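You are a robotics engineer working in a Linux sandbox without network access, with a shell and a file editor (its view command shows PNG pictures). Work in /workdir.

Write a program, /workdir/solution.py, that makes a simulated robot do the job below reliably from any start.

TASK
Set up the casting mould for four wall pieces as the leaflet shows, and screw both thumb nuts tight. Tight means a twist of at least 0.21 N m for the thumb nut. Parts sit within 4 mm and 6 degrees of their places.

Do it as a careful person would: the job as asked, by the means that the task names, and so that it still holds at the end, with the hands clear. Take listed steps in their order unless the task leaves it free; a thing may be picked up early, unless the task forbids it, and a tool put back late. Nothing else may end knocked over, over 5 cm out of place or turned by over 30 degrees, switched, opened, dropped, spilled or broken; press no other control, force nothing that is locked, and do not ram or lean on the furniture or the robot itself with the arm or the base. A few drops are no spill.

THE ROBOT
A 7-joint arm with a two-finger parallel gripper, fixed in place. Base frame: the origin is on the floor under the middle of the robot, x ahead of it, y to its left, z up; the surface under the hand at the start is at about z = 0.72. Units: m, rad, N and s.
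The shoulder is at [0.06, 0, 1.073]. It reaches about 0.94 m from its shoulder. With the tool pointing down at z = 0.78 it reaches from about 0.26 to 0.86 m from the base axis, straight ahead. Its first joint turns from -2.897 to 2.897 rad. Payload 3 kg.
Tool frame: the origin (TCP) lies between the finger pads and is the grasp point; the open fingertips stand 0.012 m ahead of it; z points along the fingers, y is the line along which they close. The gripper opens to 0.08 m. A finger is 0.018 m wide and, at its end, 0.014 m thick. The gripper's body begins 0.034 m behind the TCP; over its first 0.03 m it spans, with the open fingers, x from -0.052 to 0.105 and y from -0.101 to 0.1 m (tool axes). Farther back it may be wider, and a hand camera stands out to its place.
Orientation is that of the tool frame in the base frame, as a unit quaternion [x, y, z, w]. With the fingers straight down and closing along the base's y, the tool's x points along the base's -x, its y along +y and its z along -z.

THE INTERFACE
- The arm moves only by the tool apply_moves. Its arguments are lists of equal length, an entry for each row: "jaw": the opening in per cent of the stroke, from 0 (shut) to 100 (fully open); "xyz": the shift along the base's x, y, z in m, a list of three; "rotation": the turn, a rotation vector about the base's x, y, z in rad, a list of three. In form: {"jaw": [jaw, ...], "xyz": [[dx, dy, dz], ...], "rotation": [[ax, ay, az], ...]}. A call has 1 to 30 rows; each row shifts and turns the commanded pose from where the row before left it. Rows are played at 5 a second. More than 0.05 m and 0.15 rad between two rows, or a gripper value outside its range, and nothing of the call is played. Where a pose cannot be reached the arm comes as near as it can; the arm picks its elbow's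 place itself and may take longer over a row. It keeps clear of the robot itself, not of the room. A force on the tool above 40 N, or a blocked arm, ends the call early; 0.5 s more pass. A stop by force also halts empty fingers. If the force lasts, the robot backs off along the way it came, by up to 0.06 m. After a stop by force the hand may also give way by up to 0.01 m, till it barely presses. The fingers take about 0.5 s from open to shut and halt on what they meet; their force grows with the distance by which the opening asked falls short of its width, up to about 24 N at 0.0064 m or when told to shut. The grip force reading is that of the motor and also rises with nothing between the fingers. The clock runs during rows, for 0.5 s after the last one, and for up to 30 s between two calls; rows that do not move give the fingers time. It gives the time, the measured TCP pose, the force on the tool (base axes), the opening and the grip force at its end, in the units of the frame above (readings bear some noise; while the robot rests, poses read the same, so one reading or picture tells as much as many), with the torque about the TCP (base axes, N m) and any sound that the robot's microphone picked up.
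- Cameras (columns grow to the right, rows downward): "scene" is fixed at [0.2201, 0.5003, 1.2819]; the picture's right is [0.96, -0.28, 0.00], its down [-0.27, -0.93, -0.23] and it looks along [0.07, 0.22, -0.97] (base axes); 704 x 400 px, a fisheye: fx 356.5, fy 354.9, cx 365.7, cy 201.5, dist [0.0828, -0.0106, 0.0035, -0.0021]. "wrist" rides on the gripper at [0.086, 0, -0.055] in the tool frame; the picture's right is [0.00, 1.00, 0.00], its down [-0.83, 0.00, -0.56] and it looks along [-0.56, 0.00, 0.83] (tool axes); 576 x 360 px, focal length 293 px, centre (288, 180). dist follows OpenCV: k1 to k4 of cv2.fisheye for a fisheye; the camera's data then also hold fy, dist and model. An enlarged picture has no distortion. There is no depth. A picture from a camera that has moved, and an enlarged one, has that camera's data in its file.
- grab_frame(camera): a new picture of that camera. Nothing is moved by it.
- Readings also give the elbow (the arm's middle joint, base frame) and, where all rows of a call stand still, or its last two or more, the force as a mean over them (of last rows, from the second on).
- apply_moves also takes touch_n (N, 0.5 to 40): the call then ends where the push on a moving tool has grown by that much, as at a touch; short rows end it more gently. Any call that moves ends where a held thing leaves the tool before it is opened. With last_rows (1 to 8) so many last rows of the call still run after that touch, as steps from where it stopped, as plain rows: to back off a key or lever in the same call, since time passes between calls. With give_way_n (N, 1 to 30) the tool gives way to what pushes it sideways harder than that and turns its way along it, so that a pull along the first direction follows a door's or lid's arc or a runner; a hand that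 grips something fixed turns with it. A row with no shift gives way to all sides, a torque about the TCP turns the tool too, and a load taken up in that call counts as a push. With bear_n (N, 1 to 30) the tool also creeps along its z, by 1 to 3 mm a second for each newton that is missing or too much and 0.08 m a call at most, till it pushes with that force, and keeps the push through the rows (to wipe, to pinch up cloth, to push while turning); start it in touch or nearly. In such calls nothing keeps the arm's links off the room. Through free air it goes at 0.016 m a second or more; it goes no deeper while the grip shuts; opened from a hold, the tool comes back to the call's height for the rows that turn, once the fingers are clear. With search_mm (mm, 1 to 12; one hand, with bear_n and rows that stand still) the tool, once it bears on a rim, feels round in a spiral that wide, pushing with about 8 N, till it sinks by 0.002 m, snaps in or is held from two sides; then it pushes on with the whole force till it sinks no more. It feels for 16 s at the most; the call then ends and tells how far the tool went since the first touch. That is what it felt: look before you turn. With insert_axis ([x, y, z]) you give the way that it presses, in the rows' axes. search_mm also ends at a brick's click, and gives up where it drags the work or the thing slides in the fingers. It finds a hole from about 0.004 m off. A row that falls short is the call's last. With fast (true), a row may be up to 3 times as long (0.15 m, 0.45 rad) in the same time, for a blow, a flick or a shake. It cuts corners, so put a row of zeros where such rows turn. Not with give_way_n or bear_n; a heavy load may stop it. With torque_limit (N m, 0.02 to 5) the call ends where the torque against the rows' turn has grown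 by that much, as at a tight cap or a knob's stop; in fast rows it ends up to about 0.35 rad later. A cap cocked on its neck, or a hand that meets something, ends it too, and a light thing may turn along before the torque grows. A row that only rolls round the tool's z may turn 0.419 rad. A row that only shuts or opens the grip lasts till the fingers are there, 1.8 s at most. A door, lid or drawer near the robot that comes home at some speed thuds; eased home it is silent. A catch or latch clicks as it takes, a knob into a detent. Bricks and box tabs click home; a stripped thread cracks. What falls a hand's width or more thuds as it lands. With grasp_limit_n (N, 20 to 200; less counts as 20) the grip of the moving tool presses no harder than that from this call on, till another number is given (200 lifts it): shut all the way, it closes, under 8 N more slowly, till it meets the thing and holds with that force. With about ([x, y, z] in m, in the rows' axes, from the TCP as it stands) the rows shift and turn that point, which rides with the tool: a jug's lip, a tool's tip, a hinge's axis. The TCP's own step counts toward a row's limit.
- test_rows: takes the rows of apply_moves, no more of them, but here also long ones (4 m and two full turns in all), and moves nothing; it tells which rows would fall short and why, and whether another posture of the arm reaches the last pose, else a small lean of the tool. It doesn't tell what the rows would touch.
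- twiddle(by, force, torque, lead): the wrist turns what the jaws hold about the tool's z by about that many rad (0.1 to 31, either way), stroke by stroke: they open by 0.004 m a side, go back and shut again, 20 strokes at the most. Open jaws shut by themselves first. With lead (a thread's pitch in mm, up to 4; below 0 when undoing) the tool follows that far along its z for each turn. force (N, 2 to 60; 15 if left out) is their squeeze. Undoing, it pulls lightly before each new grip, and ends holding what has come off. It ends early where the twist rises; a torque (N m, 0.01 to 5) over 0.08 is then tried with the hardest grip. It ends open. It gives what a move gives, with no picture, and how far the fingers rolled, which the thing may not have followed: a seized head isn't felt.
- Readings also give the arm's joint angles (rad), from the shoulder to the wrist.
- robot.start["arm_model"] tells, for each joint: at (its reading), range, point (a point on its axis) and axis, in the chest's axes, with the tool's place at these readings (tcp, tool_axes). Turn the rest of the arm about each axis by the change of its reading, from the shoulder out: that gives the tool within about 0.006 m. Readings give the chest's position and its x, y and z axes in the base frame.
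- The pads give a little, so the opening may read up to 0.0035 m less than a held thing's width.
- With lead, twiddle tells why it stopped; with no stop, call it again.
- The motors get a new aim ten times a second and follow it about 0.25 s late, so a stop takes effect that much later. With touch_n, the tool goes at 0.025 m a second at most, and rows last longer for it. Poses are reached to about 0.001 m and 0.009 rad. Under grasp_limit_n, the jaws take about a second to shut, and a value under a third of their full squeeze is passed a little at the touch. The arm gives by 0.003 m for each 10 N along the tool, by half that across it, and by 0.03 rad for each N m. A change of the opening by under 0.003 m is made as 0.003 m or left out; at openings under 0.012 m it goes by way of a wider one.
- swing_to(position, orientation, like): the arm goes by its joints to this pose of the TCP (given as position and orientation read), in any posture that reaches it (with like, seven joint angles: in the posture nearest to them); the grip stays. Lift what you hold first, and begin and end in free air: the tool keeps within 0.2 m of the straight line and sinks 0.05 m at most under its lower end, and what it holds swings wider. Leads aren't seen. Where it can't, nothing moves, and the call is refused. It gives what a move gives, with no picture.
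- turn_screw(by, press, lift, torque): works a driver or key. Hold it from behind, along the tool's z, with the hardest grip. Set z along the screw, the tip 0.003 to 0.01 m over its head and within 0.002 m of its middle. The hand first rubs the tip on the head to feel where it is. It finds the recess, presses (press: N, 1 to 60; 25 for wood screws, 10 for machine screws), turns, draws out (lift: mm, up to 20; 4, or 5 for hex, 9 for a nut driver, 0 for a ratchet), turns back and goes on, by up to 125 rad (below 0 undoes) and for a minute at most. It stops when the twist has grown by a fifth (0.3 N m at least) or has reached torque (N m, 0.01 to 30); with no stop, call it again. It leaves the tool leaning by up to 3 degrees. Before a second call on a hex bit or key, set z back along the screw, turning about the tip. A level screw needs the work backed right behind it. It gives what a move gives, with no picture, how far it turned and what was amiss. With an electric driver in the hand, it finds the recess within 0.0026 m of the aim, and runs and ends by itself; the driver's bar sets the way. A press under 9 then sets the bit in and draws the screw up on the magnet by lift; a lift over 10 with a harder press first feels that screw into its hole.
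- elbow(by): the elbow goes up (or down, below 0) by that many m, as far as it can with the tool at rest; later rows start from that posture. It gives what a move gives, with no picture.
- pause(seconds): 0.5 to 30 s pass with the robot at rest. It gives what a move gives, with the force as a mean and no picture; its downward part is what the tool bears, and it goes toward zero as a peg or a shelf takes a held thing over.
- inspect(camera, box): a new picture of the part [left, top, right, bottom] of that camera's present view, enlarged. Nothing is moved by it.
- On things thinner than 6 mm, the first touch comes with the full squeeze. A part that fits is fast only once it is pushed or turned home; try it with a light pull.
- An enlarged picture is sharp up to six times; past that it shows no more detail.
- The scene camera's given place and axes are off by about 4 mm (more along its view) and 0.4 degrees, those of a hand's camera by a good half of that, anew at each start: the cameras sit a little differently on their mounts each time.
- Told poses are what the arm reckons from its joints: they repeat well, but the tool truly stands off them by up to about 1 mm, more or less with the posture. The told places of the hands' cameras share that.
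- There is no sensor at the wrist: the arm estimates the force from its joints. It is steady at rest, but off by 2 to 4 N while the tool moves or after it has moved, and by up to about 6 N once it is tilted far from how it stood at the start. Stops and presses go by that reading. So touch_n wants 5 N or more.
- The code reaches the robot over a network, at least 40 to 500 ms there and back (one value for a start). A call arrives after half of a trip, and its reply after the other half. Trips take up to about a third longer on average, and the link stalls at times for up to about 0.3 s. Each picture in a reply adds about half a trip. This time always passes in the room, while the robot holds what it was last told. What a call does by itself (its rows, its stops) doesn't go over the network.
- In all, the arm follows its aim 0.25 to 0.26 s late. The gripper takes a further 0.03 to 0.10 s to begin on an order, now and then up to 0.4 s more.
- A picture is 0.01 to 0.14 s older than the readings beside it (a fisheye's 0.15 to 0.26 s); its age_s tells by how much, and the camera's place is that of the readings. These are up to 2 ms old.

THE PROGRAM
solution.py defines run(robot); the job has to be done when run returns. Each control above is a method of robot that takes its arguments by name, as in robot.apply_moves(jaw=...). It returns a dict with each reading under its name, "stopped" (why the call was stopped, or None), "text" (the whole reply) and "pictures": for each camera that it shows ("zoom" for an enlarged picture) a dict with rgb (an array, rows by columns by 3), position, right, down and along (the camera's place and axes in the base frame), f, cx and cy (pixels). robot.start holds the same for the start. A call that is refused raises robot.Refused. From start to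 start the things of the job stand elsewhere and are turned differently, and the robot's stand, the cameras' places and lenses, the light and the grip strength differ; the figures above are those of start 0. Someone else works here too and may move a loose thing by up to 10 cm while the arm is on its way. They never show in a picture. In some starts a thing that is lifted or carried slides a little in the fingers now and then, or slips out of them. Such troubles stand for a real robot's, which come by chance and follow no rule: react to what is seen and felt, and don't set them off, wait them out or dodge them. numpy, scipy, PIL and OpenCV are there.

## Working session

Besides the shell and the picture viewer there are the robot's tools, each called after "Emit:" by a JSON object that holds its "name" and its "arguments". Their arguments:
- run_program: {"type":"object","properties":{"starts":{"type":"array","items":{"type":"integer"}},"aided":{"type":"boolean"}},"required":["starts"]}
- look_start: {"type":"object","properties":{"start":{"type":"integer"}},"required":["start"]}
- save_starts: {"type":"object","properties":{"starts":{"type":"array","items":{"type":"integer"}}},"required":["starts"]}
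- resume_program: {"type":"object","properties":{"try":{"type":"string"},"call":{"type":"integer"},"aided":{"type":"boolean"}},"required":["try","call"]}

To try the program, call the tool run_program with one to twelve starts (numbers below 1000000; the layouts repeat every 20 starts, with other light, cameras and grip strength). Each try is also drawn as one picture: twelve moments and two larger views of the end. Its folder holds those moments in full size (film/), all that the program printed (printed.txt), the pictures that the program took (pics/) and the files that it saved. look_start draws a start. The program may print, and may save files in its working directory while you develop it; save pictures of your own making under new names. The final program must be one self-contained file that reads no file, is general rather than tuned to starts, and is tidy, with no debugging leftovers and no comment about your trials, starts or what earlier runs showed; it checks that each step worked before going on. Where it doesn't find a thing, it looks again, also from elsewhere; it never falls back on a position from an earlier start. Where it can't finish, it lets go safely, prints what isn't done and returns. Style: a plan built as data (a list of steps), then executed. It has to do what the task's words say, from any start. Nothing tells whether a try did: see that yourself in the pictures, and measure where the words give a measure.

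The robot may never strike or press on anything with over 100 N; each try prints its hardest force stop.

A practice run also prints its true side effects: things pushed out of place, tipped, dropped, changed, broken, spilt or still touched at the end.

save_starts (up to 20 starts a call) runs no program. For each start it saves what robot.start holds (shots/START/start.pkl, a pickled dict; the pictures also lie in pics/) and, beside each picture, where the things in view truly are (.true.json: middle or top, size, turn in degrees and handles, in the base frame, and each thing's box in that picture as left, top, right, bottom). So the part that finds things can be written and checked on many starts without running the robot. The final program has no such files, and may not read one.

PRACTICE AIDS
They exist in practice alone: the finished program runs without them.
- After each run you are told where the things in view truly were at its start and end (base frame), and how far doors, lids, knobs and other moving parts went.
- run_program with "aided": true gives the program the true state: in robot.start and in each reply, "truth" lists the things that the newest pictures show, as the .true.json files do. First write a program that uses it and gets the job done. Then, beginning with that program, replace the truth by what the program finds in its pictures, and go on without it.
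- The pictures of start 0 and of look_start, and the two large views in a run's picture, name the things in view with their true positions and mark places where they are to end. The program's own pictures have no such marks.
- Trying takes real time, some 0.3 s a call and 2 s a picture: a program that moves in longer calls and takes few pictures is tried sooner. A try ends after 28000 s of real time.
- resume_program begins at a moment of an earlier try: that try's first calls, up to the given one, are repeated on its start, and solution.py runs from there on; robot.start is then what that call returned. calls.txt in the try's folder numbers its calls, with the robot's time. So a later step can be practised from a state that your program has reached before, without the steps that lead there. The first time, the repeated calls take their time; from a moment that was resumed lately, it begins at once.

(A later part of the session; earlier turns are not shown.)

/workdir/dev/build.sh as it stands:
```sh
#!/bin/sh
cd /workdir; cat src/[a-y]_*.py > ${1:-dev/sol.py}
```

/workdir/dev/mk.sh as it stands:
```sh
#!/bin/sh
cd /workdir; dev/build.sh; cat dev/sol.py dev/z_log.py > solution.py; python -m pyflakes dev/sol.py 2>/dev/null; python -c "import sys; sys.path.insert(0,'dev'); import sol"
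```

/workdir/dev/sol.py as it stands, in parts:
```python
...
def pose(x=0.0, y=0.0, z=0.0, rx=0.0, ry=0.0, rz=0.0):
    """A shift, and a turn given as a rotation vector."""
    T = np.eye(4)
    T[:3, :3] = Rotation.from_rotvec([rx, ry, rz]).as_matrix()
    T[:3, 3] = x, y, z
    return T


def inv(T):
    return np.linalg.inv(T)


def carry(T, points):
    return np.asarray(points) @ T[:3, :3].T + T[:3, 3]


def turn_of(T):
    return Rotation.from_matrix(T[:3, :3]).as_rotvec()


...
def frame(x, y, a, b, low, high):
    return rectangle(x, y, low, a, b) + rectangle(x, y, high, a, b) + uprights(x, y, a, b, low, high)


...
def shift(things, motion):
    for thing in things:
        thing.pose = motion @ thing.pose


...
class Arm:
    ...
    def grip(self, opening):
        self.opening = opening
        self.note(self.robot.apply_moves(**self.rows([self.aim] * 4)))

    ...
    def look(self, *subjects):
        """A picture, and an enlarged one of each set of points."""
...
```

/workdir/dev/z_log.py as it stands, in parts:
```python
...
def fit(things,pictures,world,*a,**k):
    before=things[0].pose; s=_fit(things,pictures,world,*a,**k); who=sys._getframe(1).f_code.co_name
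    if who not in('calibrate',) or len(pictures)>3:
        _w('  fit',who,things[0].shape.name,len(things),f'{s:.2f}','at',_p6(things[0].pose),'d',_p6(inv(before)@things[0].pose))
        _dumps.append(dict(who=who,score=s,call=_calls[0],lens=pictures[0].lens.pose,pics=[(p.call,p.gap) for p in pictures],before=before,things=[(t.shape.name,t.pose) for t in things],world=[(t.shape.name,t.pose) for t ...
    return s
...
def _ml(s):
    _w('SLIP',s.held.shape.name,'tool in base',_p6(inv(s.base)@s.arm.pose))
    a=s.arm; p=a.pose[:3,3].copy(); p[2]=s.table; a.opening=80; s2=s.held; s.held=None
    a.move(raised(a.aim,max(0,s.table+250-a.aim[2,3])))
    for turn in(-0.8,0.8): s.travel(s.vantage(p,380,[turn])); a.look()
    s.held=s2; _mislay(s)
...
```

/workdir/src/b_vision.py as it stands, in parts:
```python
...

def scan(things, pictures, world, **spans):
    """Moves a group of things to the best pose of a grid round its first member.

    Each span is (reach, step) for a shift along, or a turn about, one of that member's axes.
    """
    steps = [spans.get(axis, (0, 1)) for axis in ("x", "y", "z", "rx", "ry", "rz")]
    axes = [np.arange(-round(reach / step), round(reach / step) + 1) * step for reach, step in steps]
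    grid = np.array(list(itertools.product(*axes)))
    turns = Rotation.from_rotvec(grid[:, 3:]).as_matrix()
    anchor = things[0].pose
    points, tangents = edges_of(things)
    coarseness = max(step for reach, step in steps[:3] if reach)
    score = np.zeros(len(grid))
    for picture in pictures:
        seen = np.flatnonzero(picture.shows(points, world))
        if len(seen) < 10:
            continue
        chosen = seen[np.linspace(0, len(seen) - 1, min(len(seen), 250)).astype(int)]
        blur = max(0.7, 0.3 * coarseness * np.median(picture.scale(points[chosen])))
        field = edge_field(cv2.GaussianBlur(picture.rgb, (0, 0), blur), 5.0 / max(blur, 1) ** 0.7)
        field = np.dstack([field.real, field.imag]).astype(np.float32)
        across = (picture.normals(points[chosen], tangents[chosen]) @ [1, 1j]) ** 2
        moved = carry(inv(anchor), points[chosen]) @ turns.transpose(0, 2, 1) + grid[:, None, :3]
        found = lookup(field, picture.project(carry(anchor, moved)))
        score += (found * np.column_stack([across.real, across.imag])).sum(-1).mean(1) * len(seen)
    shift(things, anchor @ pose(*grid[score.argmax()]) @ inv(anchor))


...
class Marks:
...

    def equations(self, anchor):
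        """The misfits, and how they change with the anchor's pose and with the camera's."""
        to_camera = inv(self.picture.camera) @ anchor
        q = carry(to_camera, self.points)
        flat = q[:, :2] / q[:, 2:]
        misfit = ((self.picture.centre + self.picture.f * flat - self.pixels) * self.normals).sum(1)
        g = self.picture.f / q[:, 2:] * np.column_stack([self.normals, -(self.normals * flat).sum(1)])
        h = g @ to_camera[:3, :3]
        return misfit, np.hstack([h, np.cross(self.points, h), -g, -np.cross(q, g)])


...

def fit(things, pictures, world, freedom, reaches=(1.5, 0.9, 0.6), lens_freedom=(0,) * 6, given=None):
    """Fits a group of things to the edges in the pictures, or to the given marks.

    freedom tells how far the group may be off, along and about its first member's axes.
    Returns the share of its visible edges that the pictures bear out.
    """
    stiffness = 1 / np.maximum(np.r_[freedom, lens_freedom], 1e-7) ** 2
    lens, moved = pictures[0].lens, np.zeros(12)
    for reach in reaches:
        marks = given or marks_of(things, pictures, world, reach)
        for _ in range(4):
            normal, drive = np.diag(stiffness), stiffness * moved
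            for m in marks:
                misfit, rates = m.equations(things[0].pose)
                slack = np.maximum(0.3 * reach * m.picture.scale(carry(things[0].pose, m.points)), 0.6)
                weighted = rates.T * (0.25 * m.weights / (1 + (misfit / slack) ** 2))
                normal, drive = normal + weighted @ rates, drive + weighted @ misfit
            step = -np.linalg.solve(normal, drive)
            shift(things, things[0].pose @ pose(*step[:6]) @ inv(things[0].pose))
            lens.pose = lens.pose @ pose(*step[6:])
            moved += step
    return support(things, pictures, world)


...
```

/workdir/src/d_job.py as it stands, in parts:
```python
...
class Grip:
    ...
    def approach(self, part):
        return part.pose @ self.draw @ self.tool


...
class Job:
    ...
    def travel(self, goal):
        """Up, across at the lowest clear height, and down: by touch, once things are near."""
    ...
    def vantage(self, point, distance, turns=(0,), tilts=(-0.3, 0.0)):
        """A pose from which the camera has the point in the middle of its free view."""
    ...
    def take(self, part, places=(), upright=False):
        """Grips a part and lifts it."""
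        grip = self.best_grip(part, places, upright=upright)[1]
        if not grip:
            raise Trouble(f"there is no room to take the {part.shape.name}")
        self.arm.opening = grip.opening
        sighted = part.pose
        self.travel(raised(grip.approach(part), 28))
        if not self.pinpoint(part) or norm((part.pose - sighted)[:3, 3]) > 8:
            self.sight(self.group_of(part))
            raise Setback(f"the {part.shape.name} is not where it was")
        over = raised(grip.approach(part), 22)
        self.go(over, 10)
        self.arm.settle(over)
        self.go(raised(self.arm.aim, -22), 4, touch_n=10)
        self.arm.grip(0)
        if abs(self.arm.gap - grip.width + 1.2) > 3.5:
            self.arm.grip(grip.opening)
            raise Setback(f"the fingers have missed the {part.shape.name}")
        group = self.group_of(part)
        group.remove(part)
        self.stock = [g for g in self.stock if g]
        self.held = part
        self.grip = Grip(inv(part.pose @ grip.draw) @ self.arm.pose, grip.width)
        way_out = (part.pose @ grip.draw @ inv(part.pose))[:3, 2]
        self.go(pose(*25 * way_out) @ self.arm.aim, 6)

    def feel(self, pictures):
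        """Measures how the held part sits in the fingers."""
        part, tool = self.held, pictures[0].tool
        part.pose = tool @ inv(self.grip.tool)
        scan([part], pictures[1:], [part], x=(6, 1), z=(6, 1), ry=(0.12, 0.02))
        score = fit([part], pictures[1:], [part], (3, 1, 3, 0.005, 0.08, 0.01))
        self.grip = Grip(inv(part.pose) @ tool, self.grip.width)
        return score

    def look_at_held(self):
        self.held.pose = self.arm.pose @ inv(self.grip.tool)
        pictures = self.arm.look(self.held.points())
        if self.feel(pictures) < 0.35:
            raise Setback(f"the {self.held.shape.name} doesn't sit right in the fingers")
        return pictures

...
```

View /tmp/s.png

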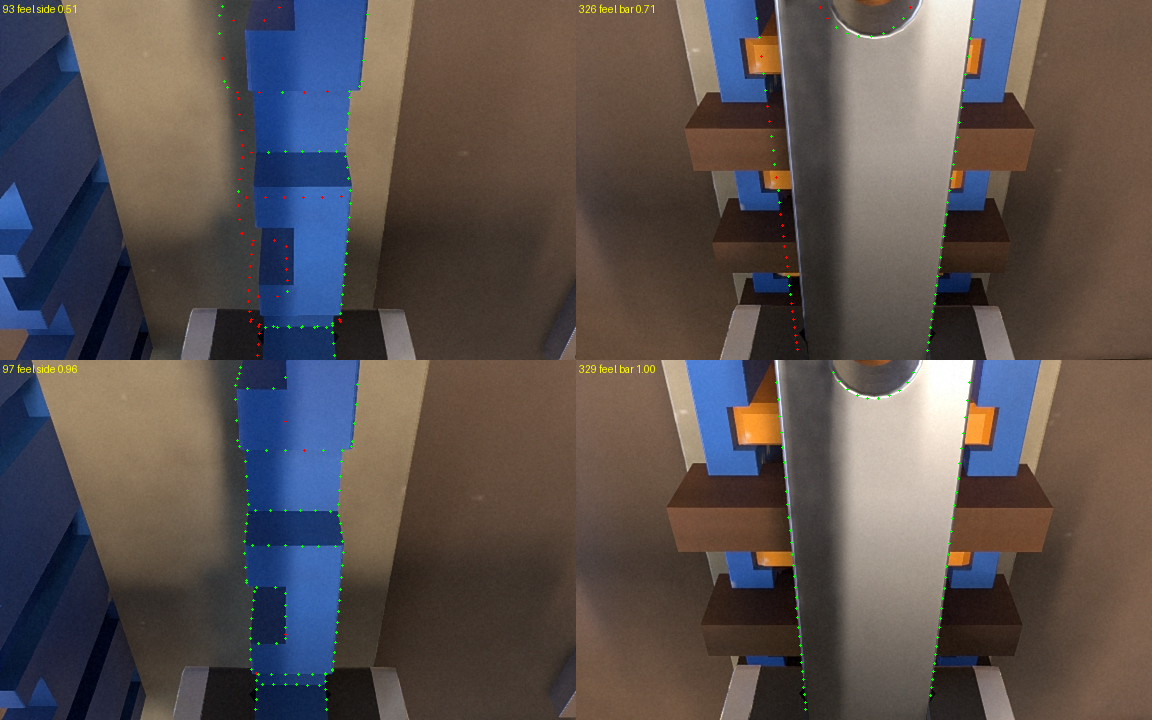

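```bash
cd /workdir && python - <<'E'
s=open('src/b_vision.py').read()
s=s.replace('''def scan(things, pictures, world, **spans):
    """Moves a group of things to the best pose of a grid round its first member.

    Each span is (reach, step) for a shift along, or a turn about, one of that member's axes.
    """''','''def scan(things, pictures, world, pivot=np.eye(4), **spans):
    """Moves a group of things to the best pose of a grid round a pivot, given in its first member's frame.

    Each span is (reach, step) for a shift along, or a turn about, one of the pivot's axes.
    """''')
s=s.replace("    anchor = things[0].pose\n","    anchor = things[0].pose @ pivot\n")
s=s.replace('''    def equations(self, anchor):
        """The misfits, and how they change with the anchor's pose and with the camera's."""
        to_camera = inv(self.picture.camera) @ anchor
        q = carry(to_camera, self.points)
''','''    def equations(self, anchor, pivot):
        """The misfits, and how they change with moves about the pivot and with the camera's pose."""
        to_camera, points = inv(self.picture.camera) @ anchor @ pivot, carry(inv(pivot), self.points)
        q = carry(to_camera, points)
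''').replace("np.cross(self.points, h)","np.cross(points, h)")
s=s.replace("lens_freedom=(0,) * 6, given=None):","lens_freedom=(0,) * 6, given=None,\n        pivot=np.eye(4)):").replace("along and about its first member's axes.","along and about the pivot's axes.")
s=s.replace("m.equations(things[0].pose)","m.equations(things[0].pose, pivot)")
s=s.replace("            shift(things, things[0].pose @ pose(*step[:6]) @ inv(things[0].pose))\n","            anchor = things[0].pose @ pivot\n            shift(things, anchor @ pose(*step[:6]) @ inv(anchor))\n")
open('src/b_vision.py','w').write(s)
s=open('src/d_job.py').read()
a=s.index("        part, tool = self.held, pictures[0].tool"); b=s.index("    def look_at_held")
s=s[:a]+'''        part, tool, pivot = self.held, pictures[0].tool, self.grip.tool
        found = []
        for spans in (dict(y=(1, 0.5)), dict(x=(6, 1), y=(0.7, 0.7), z=(6, 1), ry=(0.12, 0.02)),
                      dict(x=(18, 2), z=(14, 2), ry=(0.6, 0.04))):
            part.pose = tool @ inv(pivot)
            scan([part], pictures, [part], pivot, **spans)
            score = fit([part], pictures, [part], (3, 1, 3, 0.005, 0.08, 0.01), pivot=pivot)
            found.append((score - 0.02 * len(found), part.pose))
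        score, part.pose = max(found, key=lambda option: option[0])
        self.grip = Grip(inv(part.pose) @ tool, self.grip.width)
        return score

'''+s[b:]
s=s.replace('''        self.grip = Grip(inv(part.pose @ grip.draw) @ self.arm.pose, grip.width)
''','''        miss = inv(grip.approach(part)) @ self.arm.pose
        self.grip = Grip(grip.tool @ pose(miss[0, 3], 0, miss[2, 3], ry=turn_of(miss)[1]), grip.width)
''')
open('src/d_job.py','w').write(s)
s=open('dev/z_log.py').read()
s=s.replace("for turn in(-0.8,0.8): s.travel(s.vantage(p,380,[turn])); a.look()","for turn in(-1.2,0,1.2): s.travel(s.vantage(p,330,[turn])); a.look()")
open('dev/z_log.py','w').write(s)
E
dev/mk.sh
```

```text
(no output)
```

Emit:
{"name": "run_program", "arguments": {"starts": [10,11,13,14,15,16,17,18,19,21,23,26]}}

```text
start 10: the program ran to its end; ended at 1045 s after 344 calls; force stops 0; side effects: none; picture: runs/017_start10/film.png
truly, at the start (base frame, m): mould side middle [0.327, 0.709, 0.756], turned -26.0 degrees; mould side middle [0.348, 0.752, 0.756], turned 154.0 degrees; mould plate middle [0.245, 0.611, 0.75], turned -55.0 degrees; mould plate middle [0.27, 0.575, 0.75], turned -55.0 degrees; mould plate middle [0.296, 0.539, 0.75], turned -55.0 degrees; mould plate middle [0.321, 0.503, 0.75], turned -55.0 degrees; mould plate middle [0.347, 0.467, 0.75], turned -55.0 degrees; wire cage middle [0.692, 0.333, 0.758], turned -45.0 degrees; wire cage middle [0.726, 0.299, 0.758], turned -45.0 degrees; wire cage middle [0.76, 0.265, 0.758], turned -45.0 degrees; wire cage middle [0.794, 0.231, 0.758], turned -45.0 degrees; clamp bar middle [0.517, 0.292, 0.726], turned 176.0 degrees; thumb nut middle [0.768, 0.136, 0.728], turned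 6.0 degrees; thumb nut middle [0.716, 0.438, 0.728], turned -63.0 degrees; plate holder middle [0.296, 0.539, 0.727], turned -55.0 degrees
truly, at the end (base frame, m): mould side middle [0.538, 0.524, 0.759], turned 135.0 degrees; mould side middle [0.494, 0.48, 0.759], turned -45.0 degrees; mould plate middle [0.567, 0.452, 0.765], turned -45.0 degrees; mould plate middle [0.465, 0.553, 0.765], turned -45.0 degrees; mould plate middle [0.541, 0.477, 0.765], turned -45.0 degrees; mould plate middle [0.49, 0.528, 0.765], turned -45.0 degrees; mould plate middle [0.517, 0.502, 0.765], turned -45.0 degrees; wire cage middle [0.504, 0.515, 0.774], turned -45.0 degrees; wire cage middle [0.478, 0.541, 0.774], turned -45.0 degrees; wire cage middle [0.529, 0.49, 0.774], turned -45.0 degrees; wire cage middle [0.555, 0.465, 0.774], turned -45.0 degrees; clamp bar middle [0.517, 0.503, 0.81], turned -45.0 degrees; thumb nut middle [0.59, 0.429, 0.824], turned 127.0 degrees; thumb nut middle [0.443, 0.576, 0.824], turned -12.0 degrees; plate holder middle [0.296, 0.539, 0.727], turned -55.0 degrees; leaflet middle [0.723, 0.646, 0.853], turned -40.0 degrees
[344] The mould is set up and both thumb nuts are tight.

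start 11: the program ran to its end; ended at 1014 s after 359 calls; force stops 0; side effects: none; picture: runs/017_start11/film.png
truly, at the start (base frame, m): mould side middle [0.239, 0.714, 0.756], turned -37.0 degrees; mould side middle [0.268, 0.752, 0.756], turned 143.0 degrees; mould plate middle [0.094, 0.676, 0.75], turned -53.0 degrees; mould plate middle [0.121, 0.641, 0.75], turned -53.0 degrees; mould plate middle [0.147, 0.606, 0.75], turned -53.0 degrees; mould plate middle [0.173, 0.57, 0.75], turned -53.0 degrees; mould plate middle [0.2, 0.535, 0.75], turned -53.0 degrees; wire cage middle [0.608, 0.377, 0.758], turned -38.0 degrees; wire cage middle [0.645, 0.348, 0.758], turned -38.0 degrees; wire cage middle [0.683, 0.318, 0.758], turned -38.0 degrees; wire cage middle [0.721, 0.288, 0.758], turned -38.0 degrees; clamp bar middle [0.514, 0.258, 0.726], turned -9.0 degrees; thumb nut middle [0.372, 0.415, 0.728], turned -177.0 degrees; thumb nut middle [0.76, 0.421, 0.728], turned -26.0 degrees; orange wall segment middle [0.694, 0.016, 0.766], turned -49.0 degrees
truly, at the end (base frame, m): mould side middle [0.467, 0.524, 0.759], turned 135.0 degrees; mould side middle [0.423, 0.48, 0.759], turned -45.0 degrees; mould plate middle [0.497, 0.452, 0.765], turned 135.0 degrees; mould plate middle [0.445, 0.502, 0.765], turned 135.0 degrees; mould plate middle [0.471, 0.477, 0.765], turned 135.0 degrees; mould plate middle [0.395, 0.554, 0.765], turned -45.0 degrees; mould plate middle [0.42, 0.528, 0.765], turned -45.0 degrees; wire cage middle [0.484, 0.464, 0.774], turned -45.0 degrees; wire cage middle [0.459, 0.49, 0.774], turned -45.0 degrees; wire cage middle [0.433, 0.516, 0.774], turned -45.0 degrees; wire cage middle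 [0.407, 0.541, 0.774], turned -45.0 degrees; clamp bar middle [0.444, 0.502, 0.81], turned 135.0 degrees; thumb nut middle [0.372, 0.576, 0.824], turned -130.0 degrees; thumb nut middle [0.519, 0.429, 0.824], turned -161.0 degrees; leaflet middle [0.647, 0.68, 0.853], turned -47.0 degrees; cage holder middle [0.664, 0.333, 0.746], turned -38.0 degrees
[359] The mould is set up and both thumb nuts are tight.

start 13: the program ran to its end; ended at 605 s after 326 calls; force stops 0; side effects: mould bar is still touched; picture: runs/017_start13/film.png
truly, at the start (base frame, m): mould side middle [0.545, 0.254, 0.756], turned -107.0 degrees; mould side middle [0.591, 0.24, 0.756], turned 73.0 degrees; mould plate middle [0.425, 0.323, 0.75], turned -88.0 degrees; mould plate middle [0.427, 0.279, 0.75], turned -88.0 degrees; mould plate middle [0.429, 0.235, 0.75], turned -88.0 degrees; mould plate middle [0.431, 0.191, 0.75], turned -88.0 degrees; mould plate middle [0.433, 0.148, 0.75], turned -88.0 degrees; wire cage middle [0.423, -0.299, 0.758], turned -75.0 degrees; wire cage middle [0.435, -0.345, 0.758], turned -75.0 degrees; wire cage middle [0.448, -0.391, 0.758], turned -75.0 degrees; wire cage middle [0.46, -0.438, 0.758], turned -75.0 degrees; clamp bar middle [0.35, -0.067, 0.726], turned 120.0 degrees; thumb nut middle [0.342, -0.232, 0.728], turned -25.0 degrees; thumb nut middle [0.642, -0.245, 0.728], turned -78.0 degrees; leaflet middle [0.769, 0.015, 0.853], turned -88.0 degrees; side holder middle [0.568, 0.247, 0.727], turned -107.0 degrees
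truly, at the end (base frame, m): mould side middle [0.489, -0.06, 0.759], turned -90.0 degrees; mould side middle [0.551, -0.06, 0.759], turned 90.0 degrees; mould plate middle [0.52, -0.132, 0.765], turned -90.0 degrees; mould plate middle [0.52, -0.096, 0.765], turned -90.0 degrees; mould plate middle [0.52, -0.024, 0.765], turned -90.0 degrees; mould plate middle [0.52, -0.06, 0.765], turned -90.0 degrees; wire cage middle [0.521, -0.006, 0.774], turned -90.0 degrees; wire cage middle [0.52, -0.042, 0.774], turned -90.0 degrees; wire cage middle [0.52, -0.078, 0.774], turned -90.0 degrees; wire cage middle [0.52, -0.114, 0.774], turned -90.0 degrees; clamp bar middle [0.52, -0.064, 0.871], turned 90.0 degrees; thumb nut middle [0.342, -0.232, 0.728], turned -25.0 degrees; thumb nut middle [0.642, -0.245, 0.728], turned -78.0 degrees; leaflet middle [0.769, 0.015, 0.853], turned -88.0 degrees; cage holder middle [0.442, -0.368, 0.746], turned -75.0 degrees; plate holder middle [0.429, 0.235, 0.727], turned -88.0 degrees
[284] lay the clamp bar on the studs: the bar doesn't go in
[292] lay the clamp bar on the studs: the bar doesn't go in
[300] lay the clamp bar on the studs: the bar doesn't go in
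[309] lay the clamp bar on the studs: the bar doesn't go in
[317] lay the clamp bar on the studs: the bar doesn't go in
[325] lay the clamp bar on the studs: the bar doesn't go in
[326] Stopped, as 6 goes have failed. Not done: lay the clamp bar on the studs; screw the left thumb nut tight; screw the right thumb nut tight; take the hand away.

start 14: the program ran to its end; ended at 992 s after 351 calls; force stops 0; side effects: none; picture: runs/017_start14/film.png
truly, at the start (base frame, m): mould side middle [0.542, 0.347, 0.756], turned -105.0 degrees; mould side middle [0.588, 0.335, 0.756], turned 75.0 degrees; mould plate middle [0.394, 0.374, 0.75], turned -116.0 degrees; mould plate middle [0.375, 0.334, 0.75], turned -116.0 degrees; mould plate middle [0.356, 0.294, 0.75], turned -116.0 degrees; mould plate middle [0.337, 0.255, 0.75], turned -116.0 degrees; mould plate middle [0.318, 0.215, 0.75], turned -116.0 degrees; wire cage middle [0.47, -0.138, 0.758], turned -100.0 degrees; wire cage middle [0.462, -0.185, 0.758], turned -100.0 degrees; wire cage middle [0.453, -0.232, 0.758], turned -100.0 degrees; wire cage middle [0.445, -0.28, 0.758], turned -100.0 degrees; clamp bar middle [0.346, 0.053, 0.726], turned 125.0 degrees; thumb nut middle [0.352, -0.108, 0.728], turned -130.0 degrees; thumb nut middle [0.579, -0.344, 0.728], turned -68.0 degrees; cage holder middle [0.458, -0.209, 0.746], turned -100.0 degrees; leaflet middle [0.787, 0.013, 0.853], turned -91.0 degrees
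truly, at the end (base frame, m): mould side middle [0.489, 0.04, 0.759], turned -90.0 degrees; mould side middle [0.551, 0.04, 0.759], turned 90.0 degrees; mould plate middle [0.52, 0.039, 0.765], turned 90.0 degrees; mould plate middle [0.52, 0.076, 0.765], turned 90.0 degrees; mould plate middle [0.521, 0.004, 0.765], turned 90.0 degrees; mould plate middle [0.521, 0.112, 0.765], turned 90.0 degrees; mould plate middle [0.521, -0.033, 0.765], turned 90.0 degrees; wire cage middle [0.521, -0.014, 0.774], turned -90.0 degrees; wire cage middle [0.521, 0.022, 0.774], turned -90.0 degrees; wire cage middle [0.521, 0.058, 0.774], turned -90.0 degrees; wire cage middle [0.521, 0.094, 0.774], turned -90.0 degrees; clamp bar middle [0.52, 0.04, 0.81], turned 90.0 degrees; thumb nut middle [0.52, -0.064, 0.824], turned -120.0 degrees; thumb nut middle [0.52, 0.144, 0.824], turned -7.0 degrees; leaflet middle [0.787, 0.013, 0.853], turned -91.0 degrees; cage holder middle [0.458, -0.209, 0.746], turned -100.0 degrees
truly, parts that move: window handle turns from 0 (shut) to 90 (open) degrees: 0 at the start, 0 to 0 on the way, 0 at the end
[325] screw the right thumb nut tight: a move was stopped: the pose is out of reach
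[327] screw the right thumb nut tight: a move was stopped: the pose is out of reach
[329] screw the right thumb nut tight: a move was stopped: the pose is out of reach
[331] screw the right thumb nut tight: a move was stopped: the pose is out of reach
[333] screw the right thumb nut tight: a move was stopped: the pose is out of reach
[351] The mould is set up and both thumb nuts are tight.

start 15: the program ran to its end; ended at 1011 s after 340 calls; force stops 0; side effects: none; picture: runs/017_start15/film.png
truly, at the start (base frame, m): mould side middle [0.142, 0.734, 0.756], turned -45.0 degrees; mould side middle [0.176, 0.768, 0.756], turned 135.0 degrees; mould plate middle [-0.052, 0.647, 0.75], turned -32.0 degrees; mould plate middle [-0.014, 0.624, 0.75], turned -32.0 degrees; mould plate middle [0.023, 0.601, 0.75], turned -32.0 degrees; mould plate middle [0.06, 0.578, 0.75], turned -32.0 degrees; mould plate middle [0.098, 0.554, 0.75], turned -32.0 degrees; wire cage middle [0.461, 0.315, 0.758], turned -42.0 degrees; wire cage middle [0.496, 0.283, 0.758], turned -42.0 degrees; wire cage middle [0.532, 0.25, 0.758], turned -42.0 degrees; wire cage middle [0.568, 0.218, 0.758], turned -42.0 degrees; clamp bar middle [0.248, 0.287, 0.726], turned 139.0 degrees; thumb nut middle [0.392, 0.171, 0.728], turned 18.0 degrees; thumb nut middle [0.371, 0.32, 0.728], turned -20.0 degrees; cage holder middle [0.514, 0.267, 0.746], turned -42.0 degrees; orange wall segment middle [0.553, 0.016, 0.766], turned -49.0 degrees
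truly, at the end (base frame, m): mould side middle [0.282, 0.48, 0.759], turned -45.0 degrees; mould side middle [0.326, 0.524, 0.759], turned 135.0 degrees; mould plate middle [0.354, 0.451, 0.765], turned -45.0 degrees; mould plate middle [0.253, 0.553, 0.765], turned -45.0 degrees; mould plate middle [0.329, 0.477, 0.765], turned -45.0 degrees; mould plate middle [0.278, 0.528, 0.765], turned -45.0 degrees; mould plate middle [0.304, 0.502, 0.765], turned -45.0 degrees; wire cage middle [0.343, 0.465, 0.774], turned -45.0 degrees; wire cage middle [0.317, 0.49, 0.774], turned -45.0 degrees; wire cage middle [0.292, 0.515, 0.774], turned -45.0 degrees; wire cage middle [0.266, 0.541, 0.774], turned -45.0 degrees; clamp bar middle [0.304, 0.501, 0.81], turned 135.0 degrees; thumb nut middle [0.231, 0.576, 0.824], turned 90.0 degrees; thumb nut middle [0.378, 0.429, 0.824], turned 136.0 degrees; leaflet middle [0.521, 0.556, 0.853], turned -45.0 degrees; side holder middle [0.159, 0.751, 0.727], turned -45.0 degrees
[340] The mould is set up and both thumb nuts are tight.

start 16: the program ran to its end; ended at 156 s after 55 calls; force stops 0; side effects: none; picture: runs/017_start16/film.png
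truly, at the start (base frame, m): mould side middle [0.15, 0.745, 0.756], turned -40.0 degrees; mould side middle [0.181, 0.782, 0.756], turned 140.0 degrees; mould plate middle [-0.014, 0.609, 0.75], turned -37.0 degrees; mould plate middle [0.021, 0.583, 0.75], turned -37.0 degrees; mould plate middle [0.056, 0.556, 0.75], turned -37.0 degrees; mould plate middle [0.091, 0.53, 0.75], turned -37.0 degrees; mould plate middle [0.127, 0.504, 0.75], turned -37.0 degrees; wire cage middle [0.572, 0.419, 0.758], turned -48.0 degrees; wire cage middle [0.604, 0.383, 0.758], turned -48.0 degrees; wire cage middle [0.636, 0.347, 0.758], turned -48.0 degrees; wire cage middle [0.668, 0.311, 0.758], turned -48.0 degrees; clamp bar middle [0.303, 0.365, 0.726], turned -53.0 degrees; thumb nut middle [0.449, 0.129, 0.728], turned 75.0 degrees; thumb nut middle [0.5, 0.525, 0.728], turned -45.0 degrees; plate holder middle [0.056, 0.556, 0.727], turned -37.0 degrees; leaflet middle [0.569, 0.672, 0.853], turned -46.0 degrees
truly, at the end (base frame, m): mould side middle [0.15, 0.745, 0.756], turned -40.0 degrees; mould side middle [0.181, 0.782, 0.756], turned 140.0 degrees; mould plate middle [-0.014, 0.609, 0.75], turned -37.0 degrees; mould plate middle [0.021, 0.583, 0.75], turned -37.0 degrees; mould plate middle [0.056, 0.556, 0.75], turned -37.0 degrees; mould plate middle [0.091, 0.53, 0.75], turned -37.0 degrees; mould plate middle [0.127, 0.504, 0.75], turned -37.0 degrees; wire cage middle [0.572, 0.419, 0.758], turned -48.0 degrees; wire cage middle [0.604, 0.383, 0.758], turned -48.0 degrees; wire cage middle [0.636, 0.347, 0.758], turned -48.0 degrees; wire cage middle [0.668, 0.311, 0.758], turned -48.0 degrees; clamp bar middle [0.303, 0.365, 0.726], turned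 -53.0 degrees; thumb nut middle [0.5, 0.525, 0.728], turned -45.0 degrees; leaflet middle [0.569, 0.672, 0.853], turned -46.0 degrees; cage holder middle [0.62, 0.365, 0.746], turned -48.0 degrees
[44] lay the thumb nuts ready: a move was stopped: the pose is out of reach
[46] lay the thumb nuts ready: a move was stopped: the pose is out of reach
[48] lay the thumb nuts ready: a move was stopped: the pose is out of reach
[50] lay the thumb nuts ready: a move was stopped: the pose is out of reach
[52] lay the thumb nuts ready: a move was stopped: the pose is out of reach
[54] lay the thumb nuts ready: a move was stopped: the pose is out of reach
[55] Stopped, as 6 goes have failed. Not done: lay the thumb nuts ready; set the far side into its slot; set the near side into its slot; set plate 1 into its grooves; set plate 2 into its grooves; set plate 3 into its grooves; set plate 4 into its grooves; set plate 5 into its grooves; hang cage 1 in its notches; hang cage 2 in its notches; hang cage 3 in its notches; hang cage 4 in its notches; lay the clamp bar on the studs; screw the left thumb nut tight; screw the right thumb nut tight; take the hand away.

start 17: the program ran to its end; ended at 938 s after 342 calls; force stops 0; side effects: none; picture: runs/017_start17/film.png
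truly, at the start (base frame, m): mould side middle [0.63, -0.152, 0.756], turned -126.0 degrees; mould side middle [0.669, -0.18, 0.756], turned 54.0 degrees; mould plate middle [0.6, 0.009, 0.75], turned -126.0 degrees; mould plate middle [0.574, -0.027, 0.75], turned -126.0 degrees; mould plate middle [0.548, -0.062, 0.75], turned -126.0 degrees; mould plate middle [0.522, -0.097, 0.75], turned -126.0 degrees; mould plate middle [0.496, -0.133, 0.75], turned -126.0 degrees; wire cage middle [0.251, -0.529, 0.758], turned -124.0 degrees; wire cage middle [0.224, -0.569, 0.758], turned -124.0 degrees; wire cage middle [0.197, -0.608, 0.758], turned -124.0 degrees; wire cage middle [0.17, -0.648, 0.758], turned -124.0 degrees; clamp bar middle [0.252, -0.209, 0.726], turned 40.0 degrees; thumb nut middle [0.158, -0.491, 0.728], turned -9.0 degrees; thumb nut middle [0.08, -0.541, 0.728], turned 40.0 degrees; leaflet middle [0.606, -0.495, 0.853], turned -140.0 degrees; side holder middle [0.65, -0.166, 0.727], turned -126.0 degrees
truly, at the end (base frame, m): mould side middle [0.374, -0.318, 0.759], turned -135.0 degrees; mould side middle [0.418, -0.361, 0.759], turned 45.0 degrees; mould plate middle [0.345, -0.39, 0.765], turned -135.0 degrees; mould plate middle [0.447, -0.288, 0.765], turned -135.0 degrees; mould plate middle [0.371, -0.365, 0.765], turned -135.0 degrees; mould plate middle [0.422, -0.314, 0.765], turned -135.0 degrees; mould plate middle [0.396, -0.34, 0.765], turned -135.0 degrees; wire cage middle [0.358, -0.378, 0.774], turned -135.0 degrees; wire cage middle [0.384, -0.352, 0.774], turned -135.0 degrees; wire cage middle [0.409, -0.327, 0.774], turned -135.0 degrees; wire cage middle [0.435, -0.302, 0.774], turned -135.0 degrees; clamp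 bar middle [0.396, -0.34, 0.81], turned 45.0 degrees; thumb nut middle [0.322, -0.413, 0.824], turned -4.0 degrees; thumb nut middle [0.469, -0.266, 0.824], turned 75.0 degrees; leaflet middle [0.606, -0.495, 0.853], turned -140.0 degrees; cage holder middle [0.21, -0.589, 0.746], turned -124.0 degrees
[61] set the far side into its slot: the side doesn't go in
[95] set the near side into its slot: the side doesn't go in
[342] The mould is set up and both thumb nuts are tight.

start 18: the program ran to its end; ended at 505 s after 269 calls; force stops 0; side effects: none; picture: runs/017_start18/film.png
truly, at the start (base frame, m): mould side middle [0.197, 0.605, 0.756], turned -38.0 degrees; mould side middle [0.227, 0.643, 0.756], turned 142.0 degrees; mould plate middle [-0.034, 0.57, 0.75], turned -39.0 degrees; mould plate middle [0.0, 0.542, 0.75], turned -39.0 degrees; mould plate middle [0.034, 0.514, 0.75], turned -39.0 degrees; mould plate middle [0.068, 0.486, 0.75], turned -39.0 degrees; mould plate middle [0.102, 0.458, 0.75], turned -39.0 degrees; wire cage middle [0.519, 0.291, 0.758], turned -42.0 degrees; wire cage middle [0.555, 0.259, 0.758], turned -42.0 degrees; wire cage middle [0.59, 0.227, 0.758], turned -42.0 degrees; wire cage middle [0.626, 0.195, 0.758], turned -42.0 degrees; clamp bar middle [0.248, 0.321, 0.726], turned -52.0 degrees; thumb nut middle [0.431, 0.25, 0.728], turned -140.0 degrees; thumb nut middle [0.713, 0.153, 0.728], turned 162.0 degrees; plate holder middle [0.034, 0.514, 0.727], turned -39.0 degrees; side holder middle [0.212, 0.624, 0.727], turned -38.0 degrees
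truly, at the end (base frame, m): mould side middle [0.353, 0.41, 0.759], turned -45.0 degrees; mould side middle [0.396, 0.454, 0.759], turned 135.0 degrees; mould plate middle [0.426, 0.381, 0.765], turned 135.0 degrees; mould plate middle [0.323, 0.482, 0.765], turned 135.0 degrees; mould plate middle [0.4, 0.407, 0.765], turned -45.0 degrees; mould plate middle [0.349, 0.457, 0.765], turned -45.0 degrees; mould plate middle [0.374, 0.432, 0.765], turned -45.0 degrees; wire cage middle [0.519, 0.291, 0.758], turned -42.0 degrees; wire cage middle [0.387, 0.419, 0.774], turned -45.0 degrees; wire cage middle [0.362, 0.445, 0.774], turned -45.0 degrees; wire cage middle [0.337, 0.47, 0.774], turned -45.0 degrees; clamp bar middle [0.248, 0.321, 0.726], turned -52.0 degrees; thumb nut middle [0.431, 0.25, 0.728], turned -140.0 degrees; thumb nut middle [0.713, 0.153, 0.728], turned 162.0 degrees; leaflet middle [0.546, 0.596, 0.853], turned -46.0 degrees; cage holder middle [0.573, 0.243, 0.746], turned -42.0 degrees
[63] set the far side into its slot: the side doesn't go in
[269] Stopped, as there is no room to take the cage. Not done: hang cage 4 in its notches; lay the clamp bar on the studs; screw the left thumb nut tight; screw the right thumb nut tight; take the hand away.

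start 19: the program ran to its end; ended at 400 s after 198 calls; force stops 0; side effects: none; picture: runs/017_start19/film.png
truly, at the start (base frame, m): mould side middle [0.191, 0.652, 0.756], turned -33.0 degrees; mould side middle [0.218, 0.692, 0.756], turned 147.0 degrees; mould plate middle [-0.004, 0.526, 0.75], turned -15.0 degrees; mould plate middle [0.039, 0.515, 0.75], turned -15.0 degrees; mould plate middle [0.081, 0.504, 0.75], turned -15.0 degrees; mould plate middle [0.124, 0.493, 0.75], turned -15.0 degrees; mould plate middle [0.166, 0.481, 0.75], turned -15.0 degrees; wire cage middle [0.546, 0.338, 0.758], turned -35.0 degrees; wire cage middle [0.586, 0.31, 0.758], turned -35.0 degrees; wire cage middle [0.625, 0.283, 0.758], turned -35.0 degrees; wire cage middle [0.664, 0.255, 0.758], turned -35.0 degrees; clamp bar middle [0.363, 0.163, 0.726], turned -28.0 degrees; thumb nut middle [0.543, 0.167, 0.728], turned -180.0 degrees; thumb nut middle [0.615, 0.073, 0.728], turned -19.0 degrees; plate holder middle [0.081, 0.504, 0.727], turned -15.0 degrees; wash tile middle [-0.106, 0.672, 0.724], turned -42.0 degrees
truly, at the end (base frame, m): mould side middle [0.353, 0.41, 0.759], turned -45.0 degrees; mould side middle [0.397, 0.453, 0.759], turned 135.0 degrees; mould plate middle [0.05, 0.435, 0.725], turned -89.0 degrees; mould plate middle [0.324, 0.483, 0.765], turned -45.0 degrees; mould plate middle [0.4, 0.405, 0.765], turned -45.0 degrees; mould plate middle [0.349, 0.457, 0.765], turned -45.0 degrees; mould plate middle [0.375, 0.432, 0.765], turned -45.0 degrees; wire cage middle [0.546, 0.338, 0.758], turned -35.0 degrees; wire cage middle [0.586, 0.31, 0.758], turned -35.0 degrees; wire cage middle [0.625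, 0.283, 0.758], turned -35.0 degrees; wire cage middle [0.664, 0.255, 0.758], turned -35.0 degrees; clamp bar middle [0.363, 0.163, 0.726], turned -28.0 degrees; thumb nut middle [0.543, 0.167, 0.728], turned -180.0 degrees; thumb nut middle [0.615, 0.073, 0.728], turned -19.0 degrees; plate holder middle [0.081, 0.504, 0.727], turned -15.0 degrees; wash tile middle [-0.106, 0.672, 0.724], turned -42.0 degrees
[61] set the far side into its slot: the side doesn't go in
[72] set the far side into its slot: the side doesn't go in
[198] Stopped, as the plate has slipped out. Not done: set plate 5 into its grooves; hang cage 1 in its notches; hang cage 2 in its notches; hang cage 3 in its notches; hang cage 4 in its notches; lay the clamp bar on the studs; screw the left thumb nut tight; screw the right thumb nut tight; take the hand away.

start 21: the program ran to its end; ended at 1087 s after 350 calls; force stops 0; side effects: none; picture: runs/017_start21/film.png
truly, at the start (base frame, m): mould side middle [0.281, 0.67, 0.756], turned -35.0 degrees; mould side middle [0.308, 0.71, 0.756], turned 145.0 degrees; mould plate middle [0.155, 0.641, 0.75], turned -41.0 degrees; mould plate middle [0.188, 0.612, 0.75], turned -41.0 degrees; mould plate middle [0.221, 0.583, 0.75], turned -41.0 degrees; mould plate middle [0.254, 0.554, 0.75], turned -41.0 degrees; mould plate middle [0.287, 0.524, 0.75], turned -41.0 degrees; wire cage middle [0.692, 0.439, 0.758], turned -73.0 degrees; wire cage middle [0.706, 0.393, 0.758], turned -73.0 degrees; wire cage middle [0.72, 0.347, 0.758], turned -73.0 degrees; wire cage middle [0.734, 0.301, 0.758], turned -73.0 degrees; clamp bar middle [0.166, 0.486, 0.726], turned -62.0 degrees; thumb nut middle [0.456,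 0.272, 0.728], turned 93.0 degrees; thumb nut middle [0.85, 0.27, 0.728], turned -25.0 degrees; plate holder middle [0.221, 0.583, 0.727], turned -41.0 degrees; wash tile middle [0.0, 0.707, 0.724], turned -42.0 degrees
truly, at the end (base frame, m): mould side middle [0.459, 0.445, 0.759], turned -45.0 degrees; mould side middle [0.503, 0.489, 0.759], turned 135.0 degrees; mould plate middle [0.532, 0.416, 0.765], turned -45.0 degrees; mould plate middle [0.43, 0.518, 0.765], turned -45.0 degrees; mould plate middle [0.506, 0.442, 0.765], turned -45.0 degrees; mould plate middle [0.455, 0.493, 0.765], turned -45.0 degrees; mould plate middle [0.481, 0.467, 0.765], turned -45.0 degrees; wire cage middle [0.519, 0.429, 0.774], turned 135.0 degrees; wire cage middle [0.494, 0.455, 0.774], turned -45.0 degrees; wire cage middle [0.468, 0.48, 0.774], turned -45.0 degrees; wire cage middle [0.443, 0.506, 0.774], turned -45.0 degrees; clamp bar middle [0.481, 0.467, 0.81], turned -45.0 degrees; thumb nut middle [0.407, 0.54, 0.824], turned 127.0 degrees; thumb nut middle [0.554, 0.393, 0.824], turned -4.0 degrees; leaflet middle [0.587, 0.739, 0.853], turned -56.0 degrees; cage holder middle [0.713, 0.37, 0.746], turned -73.0 degrees
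[326] screw the right thumb nut tight: the nut is not where it was
[350] The mould is set up and both thumb nuts are tight.

start 23: the program ran to its end; ended at 497 s after 228 calls; force stops 0; side effects: none; picture: runs/017_start23/film.png
truly, at the start (base frame, m): mould side middle [0.092, 0.706, 0.756], turned -26.0 degrees; mould side middle [0.113, 0.749, 0.756], turned 154.0 degrees; mould plate middle [-0.039, 0.555, 0.75], turned -14.0 degrees; mould plate middle [0.003, 0.544, 0.75], turned -14.0 degrees; mould plate middle [0.046, 0.534, 0.75], turned -14.0 degrees; mould plate middle [0.089, 0.524, 0.75], turned -14.0 degrees; mould plate middle [0.132, 0.513, 0.75], turned -14.0 degrees; wire cage middle [0.545, 0.411, 0.758], turned -20.0 degrees; wire cage middle [0.59, 0.394, 0.758], turned -20.0 degrees; wire cage middle [0.635, 0.378, 0.758], turned -20.0 degrees; wire cage middle [0.68, 0.361, 0.758], turned -20.0 degrees; clamp bar middle [0.246, 0.349, 0.726], turned 141.0 degrees; thumb nut middle [0.183, 0.296, 0.728], turned -155.0 degrees; thumb nut middle [0.426, 0.38, 0.728], turned -77.0 degrees; orange wall segment middle [0.553, 0.016, 0.766], turned -49.0 degrees; blue wall segment middle [0.617, 0.079, 0.766], turned -41.0 degrees
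truly, at the end (base frame, m): mould side middle [0.282, 0.48, 0.759], turned -45.0 degrees; mould side middle [0.326, 0.524, 0.759], turned 135.0 degrees; mould plate middle [0.355, 0.452, 0.765], turned -45.0 degrees; mould plate middle [0.253, 0.554, 0.765], turned -45.0 degrees; mould plate middle [0.329, 0.477, 0.765], turned -45.0 degrees; mould plate middle [0.304, 0.502, 0.765], turned -45.0 degrees; mould plate middle [0.278, 0.528, 0.765], turned -45.0 degrees; wire cage middle [0.545, 0.411, 0.758], turned -20.0 degrees; wire cage middle [0.59, 0.394, 0.758], turned -20.0 degrees; wire cage middle [0.635, 0.378, 0.758], turned -20.0 degrees; wire cage middle [0.68, 0.361, 0.758], turned -20.0 degrees; clamp bar middle [0.246, 0.349, 0.726], turned 141.0 degrees; thumb nut middle [0.183, 0.296, 0.728], turned -155.0 degrees; thumb nut middle [0.431, 0.375, 0.728], turned -60.0 degrees; cage holder middle [0.613, 0.386, 0.746], turned -20.0 degrees; coping pipe middle [0.704, 0.138, 0.728], turned 49.0 degrees
[77] set the far side into its slot: the side doesn't go in
[228] Stopped, as the cage has slipped out. Not done: hang cage 1 in its notches; hang cage 2 in its notches; hang cage 3 in its notches; hang cage 4 in its notches; lay the clamp bar on the studs; screw the left thumb nut tight; screw the right thumb nut tight; take the hand away.

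start 26: the program ran to its end; ended at 939 s after 318 calls; force stops 0; side effects: none; picture: runs/017_start26/film.png
truly, at the start (base frame, m): mould side middle [0.56, 0.263, 0.756], turned -108.0 degrees; mould side middle [0.606, 0.249, 0.756], turned 72.0 degrees; mould plate middle [0.391, 0.31, 0.75], turned -73.0 degrees; mould plate middle [0.404, 0.268, 0.75], turned -73.0 degrees; mould plate middle [0.416, 0.226, 0.75], turned -73.0 degrees; mould plate middle [0.429, 0.184, 0.75], turned -73.0 degrees; mould plate middle [0.442, 0.142, 0.75], turned -73.0 degrees; wire cage middle [0.588, -0.239, 0.758], turned -93.0 degrees; wire cage middle [0.586, -0.287, 0.758], turned -93.0 degrees; wire cage middle [0.583, -0.335, 0.758], turned -93.0 degrees; wire cage middle [0.58, -0.383, 0.758], turned -93.0 degrees; clamp bar middle [0.398, -0.115, 0.726], turned -89.0 degrees; thumb nut middle [0.441, -0.357, 0.728], turned 45.0 degrees; thumb nut middle [0.412, -0.416, 0.728], turned 5.0 degrees; cage holder middle [0.584, -0.311, 0.746], turned -93.0 degrees; leaflet middle [0.8, -0.11, 0.853], turned -75.0 degrees
truly, at the end (base frame, m): mould side middle [0.539, -0.06, 0.759], turned -90.0 degrees; mould side middle [0.601, -0.06, 0.759], turned 90.0 degrees; mould plate middle [0.571, -0.132, 0.765], turned -90.0 degrees; mould plate middle [0.57, 0.012, 0.765], turned -90.0 degrees; mould plate middle [0.571, -0.096, 0.765], turned -90.0 degrees; mould plate middle [0.57, -0.024, 0.765], turned -89.0 degrees; mould plate middle [0.571, -0.06, 0.765], turned -90.0 degrees; wire cage middle [0.57, -0.114, 0.774], turned -90.0 degrees; wire cage middle [0.571, -0.078, 0.774], turned -90.0 degrees; wire cage middle [0.571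, -0.042, 0.774], turned -90.0 degrees; wire cage middle [0.57, -0.006, 0.774], turned -89.0 degrees; clamp bar middle [0.569, -0.061, 0.81], turned 90.0 degrees; thumb nut middle [0.57, 0.044, 0.824], turned 104.0 degrees; thumb nut middle [0.57, -0.164, 0.824], turned 32.0 degrees; leaflet middle [0.8, -0.11, 0.853], turned -75.0 degrees; cage holder middle [0.584, -0.311, 0.746], turned -93.0 degrees
[318] The mould is set up and both thumb nuts are tight.
```

```bash
cd /workdir; echo 13; grep "feel bar\|best_grip bar\|lower" runs/017_start13/log.txt | tail -22 | grep -v "fit feel" | cut -c1-120; echo 16; grep -m3 -A3 "best_grip nut" runs/017_start16/log.txt | tail -5 | cut -c1-330;  grep -m1 -B4 "out of reach" runs/017_start16/log.txt | cut -c1-400; echo 14; grep -m1 -B4 "out of reach" runs/017_start14/log.txt | cut -c1-400; for s in 19 23; do grep -B4 SLIP runs/017_start$s/log.txt | cut -c1-220; done; echo sides; for s in 17 18 19 23; do grep "  feel side\|lower" runs/017_start$s/log.txt | head -7 | cut -c1-90; done
```

```text
13
[289]   feel bar 0.99 grip -0.3 -0.1 2.6 / -0.0 0.8 -0.1 (0.5s)
[292]   lower height 0.3 short 19.5 (0.0s)
[297]   feel bar 0.98 grip -0.3 -0.1 2.5 / 0.0 1.1 -0.1 (0.5s)
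[300]   lower height 0.3 short 19.7 (0.0s)
[305]   feel bar 0.96 grip -0.3 -0.2 2.2 / 0.0 1.7 -0.1 (0.5s)
[309]   lower height 0.3 short 19.3 (0.0s)
[314]   feel bar 0.98 grip -0.3 -0.1 2.3 / 0.0 1.9 -0.1 (0.5s)
[317]   lower height 0.3 short 19.2 (0.0s)
[322]   feel bar 0.97 grip -0.3 -0.1 2.2 / 0.0 2.5 -0.1 (0.5s)
[325]   lower height 0.3 short 19.2 (0.0s)
16
[43]   best_grip nut 0.56 0.0 0.0 -1.5 / -0.0 -0.0 -150.0 draw 0 open 43 (0.1s)
[43]   best_grip nut inf  (0.4s)
[43]   best_grip nut 1.52 0.0 0.0 3.0 / -6.0 10.4 59.8 draw 0 open 43 (0.7s)
[43]   best_grip nut inf  (0.5s)
[43]   best_grip nut inf  (0.5s)
[43]   best_grip nut 0.60 0.0 0.0 -1.5 / 0.0 -0.0 60.0 draw 0 open 43 (0.3s)
[43]   best_grip nut 0.36 0.0 0.0 -1.5 / 0.0 -0.0 180.0 draw 0 open 43 (0.2s)
[43]   free_spot 180.0 -0.0 -4.0 / 0.0 0.0 0.0 (3.0s)
[43]   best_grip nut 1.85 0.0 0.0 3.0 / 0.0 -11.5 0.0 draw 0 open 43 (2.7s)
[44]     apply_moves 26  t99.9 [0.5192, 0.4578, 0.9461] F [-1.4, -2.7, -0.9] T [0.11, -0.33, -0.03] gap 0.043 0.0 out of reach, approached as far as the arm can: row 14 (row 14: joint 1 at its end (1 is at the shoulder); short by 0.039 m and 0.052 rad)
14
[321]   settle 0.1 -0.2 0.2 / -0.0 0.1 0.1 (0.0s)
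[322]     apply_moves 7 {'touch_n': 10} t790.4 [0.3512, -0.108, 0.735] F [0.7, -0.8, 1.0] T [0.02, 0.05, 0.05] gap 0.0437 0.2 
[323]     apply_moves 3  t791.8 [0.3511, -0.108, 0.7349] F [0.6, -1.0, 0.8] T [0.03, 0.06, 0.05] gap 0.0304 33.2 
[324]     apply_moves 6  t793.7 [0.3515, -0.1078, 0.76] F [0.3, -1.4, -1.5] T [0.14, 0.07, 0.06] gap 0.0304 33.0 
[325]     apply_moves 17  t794.9 [0.3517, -0.108, 0.7941] F [0.3, -0.5, -0.4] T [0.06, 0.17, 0.0] gap 0.0304 32.6 out of reach, approached as far as the arm can: row 2 (row 2: the arm would meet the robot's body; short by 0.016 m and 0.0 rad)
[188]     apply_moves 7 {'touch_n': 10} t383.2 [-0.0047, 0.5255, 0.773] F [0.7, -0.1, 1.5] T [0.07, 0.19, 0.05] gap 0.0214 0.1 
[189]     apply_moves 3  t384.6 [-0.0047, 0.5255, 0.773] F [0.5, 0.0, 1.6] T [0.05, 0.19, 0.06] gap 0.0095 21.7 
[190]     apply_moves 6  t386.4 [-0.0047, 0.5256, 0.7986] F [0.0, 0.9, -0.4] T [-0.17, 0.1, -0.05] gap 0.0095 21.9 
[191]     apply_moves 23  t388.3 [-0.0041, 0.5254, 0.9117] F [0.4, 0.9, -1.5] T [-0.17, 0.07, -0.04] gap 0.0 17.8 stopped in row 6: the held thing left the tool; the commanded pose is now the measured one
[191] SLIP plate tool in base -333.0 -201.8 171.8 / -156.0 89.7 0.9
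[218]   settle 0.2 -0.2 0.1 / -0.0 0.0 -0.2 (0.0s)
[219]     apply_moves 7 {'touch_n': 10} t477.1 [0.6792, 0.3605, 0.7878] F [0.6, 0.2, 1.3] T [-0.09, 0.06, 0.15] gap 0.0235 0.1 
[220]     apply_moves 3  t478.7 [0.6792, 0.3604, 0.7877] F [0.6, 0.1, 1.3] T [-0.08, 0.05, 0.16] gap 0.0114 21.3 
[221]     apply_moves 6  t480.2 [0.6785, 0.3604, 0.8111] F [0.3, -0.1, -1.3] T [-0.09, 0.0, -0.08] gap 0.0 16.0 stopped in row 5: the held thing left the tool; the commanded pose is now the measured one
[221] SLIP cage tool in base 366.1 165.5 71.4 / 151.8 -96.6 -0.2
sides
[56]   feel side 0.99 grip -0.1 -0.0 -5.7 / 0.0 -0.0 -0.1 (0.8s)
[61]   lower height 0.3 short 6.8 (0.0s)
[66]   feel side 0.98 grip 0.0 0.0 -5.6 / 0.0 2.9 -0.1 (0.7s)
[70]   feel side 0.97 grip 0.1 0.0 -5.6 / 0.0 2.9 -0.1 (0.7s)
[72]   lower height 0.3 short 0.6 (0.0s)
[89]   feel side 0.95 grip -0.2 0.0 -4.7 / -0.6 0.3 179.9 (0.8s)
[95]   lower height 0.3 short 5.6 (0.0s)
[57]   feel side 0.97 grip -0.0 0.6 -5.2 / -0.2 -0.2 -0.0 (0.8s)
[63]   lower height 0.3 short 5.8 (0.0s)
[68]   feel side 0.98 grip 0.3 0.5 -5.2 / -0.3 3.5 -0.1 (0.8s)
[71]   feel side 0.97 grip 0.3 0.4 -5.3 / -0.3 3.5 -0.1 (0.8s)
[73]   lower height 0.3 short 0.2 (0.0s)
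[89]   feel side 0.96 grip 0.5 -0.5 -5.7 / 0.1 -0.6 180.0 (0.7s)
[91]   lower height 0.3 short 0.2 (0.0s)
[57]   feel side 0.98 grip 0.4 -0.2 -4.7 / 0.1 0.2 0.1 (0.7s)
[61]   lower height 0.3 short 5.6 (0.0s)
[66]   feel side 0.97 grip 0.9 -0.1 -5.1 / -0.0 4.3 -0.0 (0.7s)
[69]   feel side 0.97 grip 0.9 -0.1 -5.1 / -0.1 4.3 -0.0 (0.7s)
[72]   lower height 0.3 short 4.9 (0.0s)
[77]   feel side 0.99 grip 1.3 -0.2 -5.3 / -0.1 7.6 -0.0 (0.7s)
[80]   feel side 0.96 grip 1.4 -0.1 -5.2 / -0.1 7.6 -0.0 (0.8s)
[73]   feel side 0.98 grip 0.3 -0.2 -3.2 / 0.1 0.3 0.0 (0.8s)
[77]   lower height 0.3 short 5.2 (0.0s)
[82]   feel side 0.99 grip 0.8 -0.2 -3.3 / -0.1 4.0 0.0 (0.6s)
[85]   feel side 0.98 grip 0.8 -0.1 -3.3 / -0.1 4.0 0.0 (0.8s)
[87]   lower height 0.3 short 0.1 (0.0s)
[106]   feel side 0.94 grip -0.1 0.1 -5.2 / -0.2 -0.2 180.0 (0.8s)
[109]   lower height 0.3 short 1.3 (0.0s)
```

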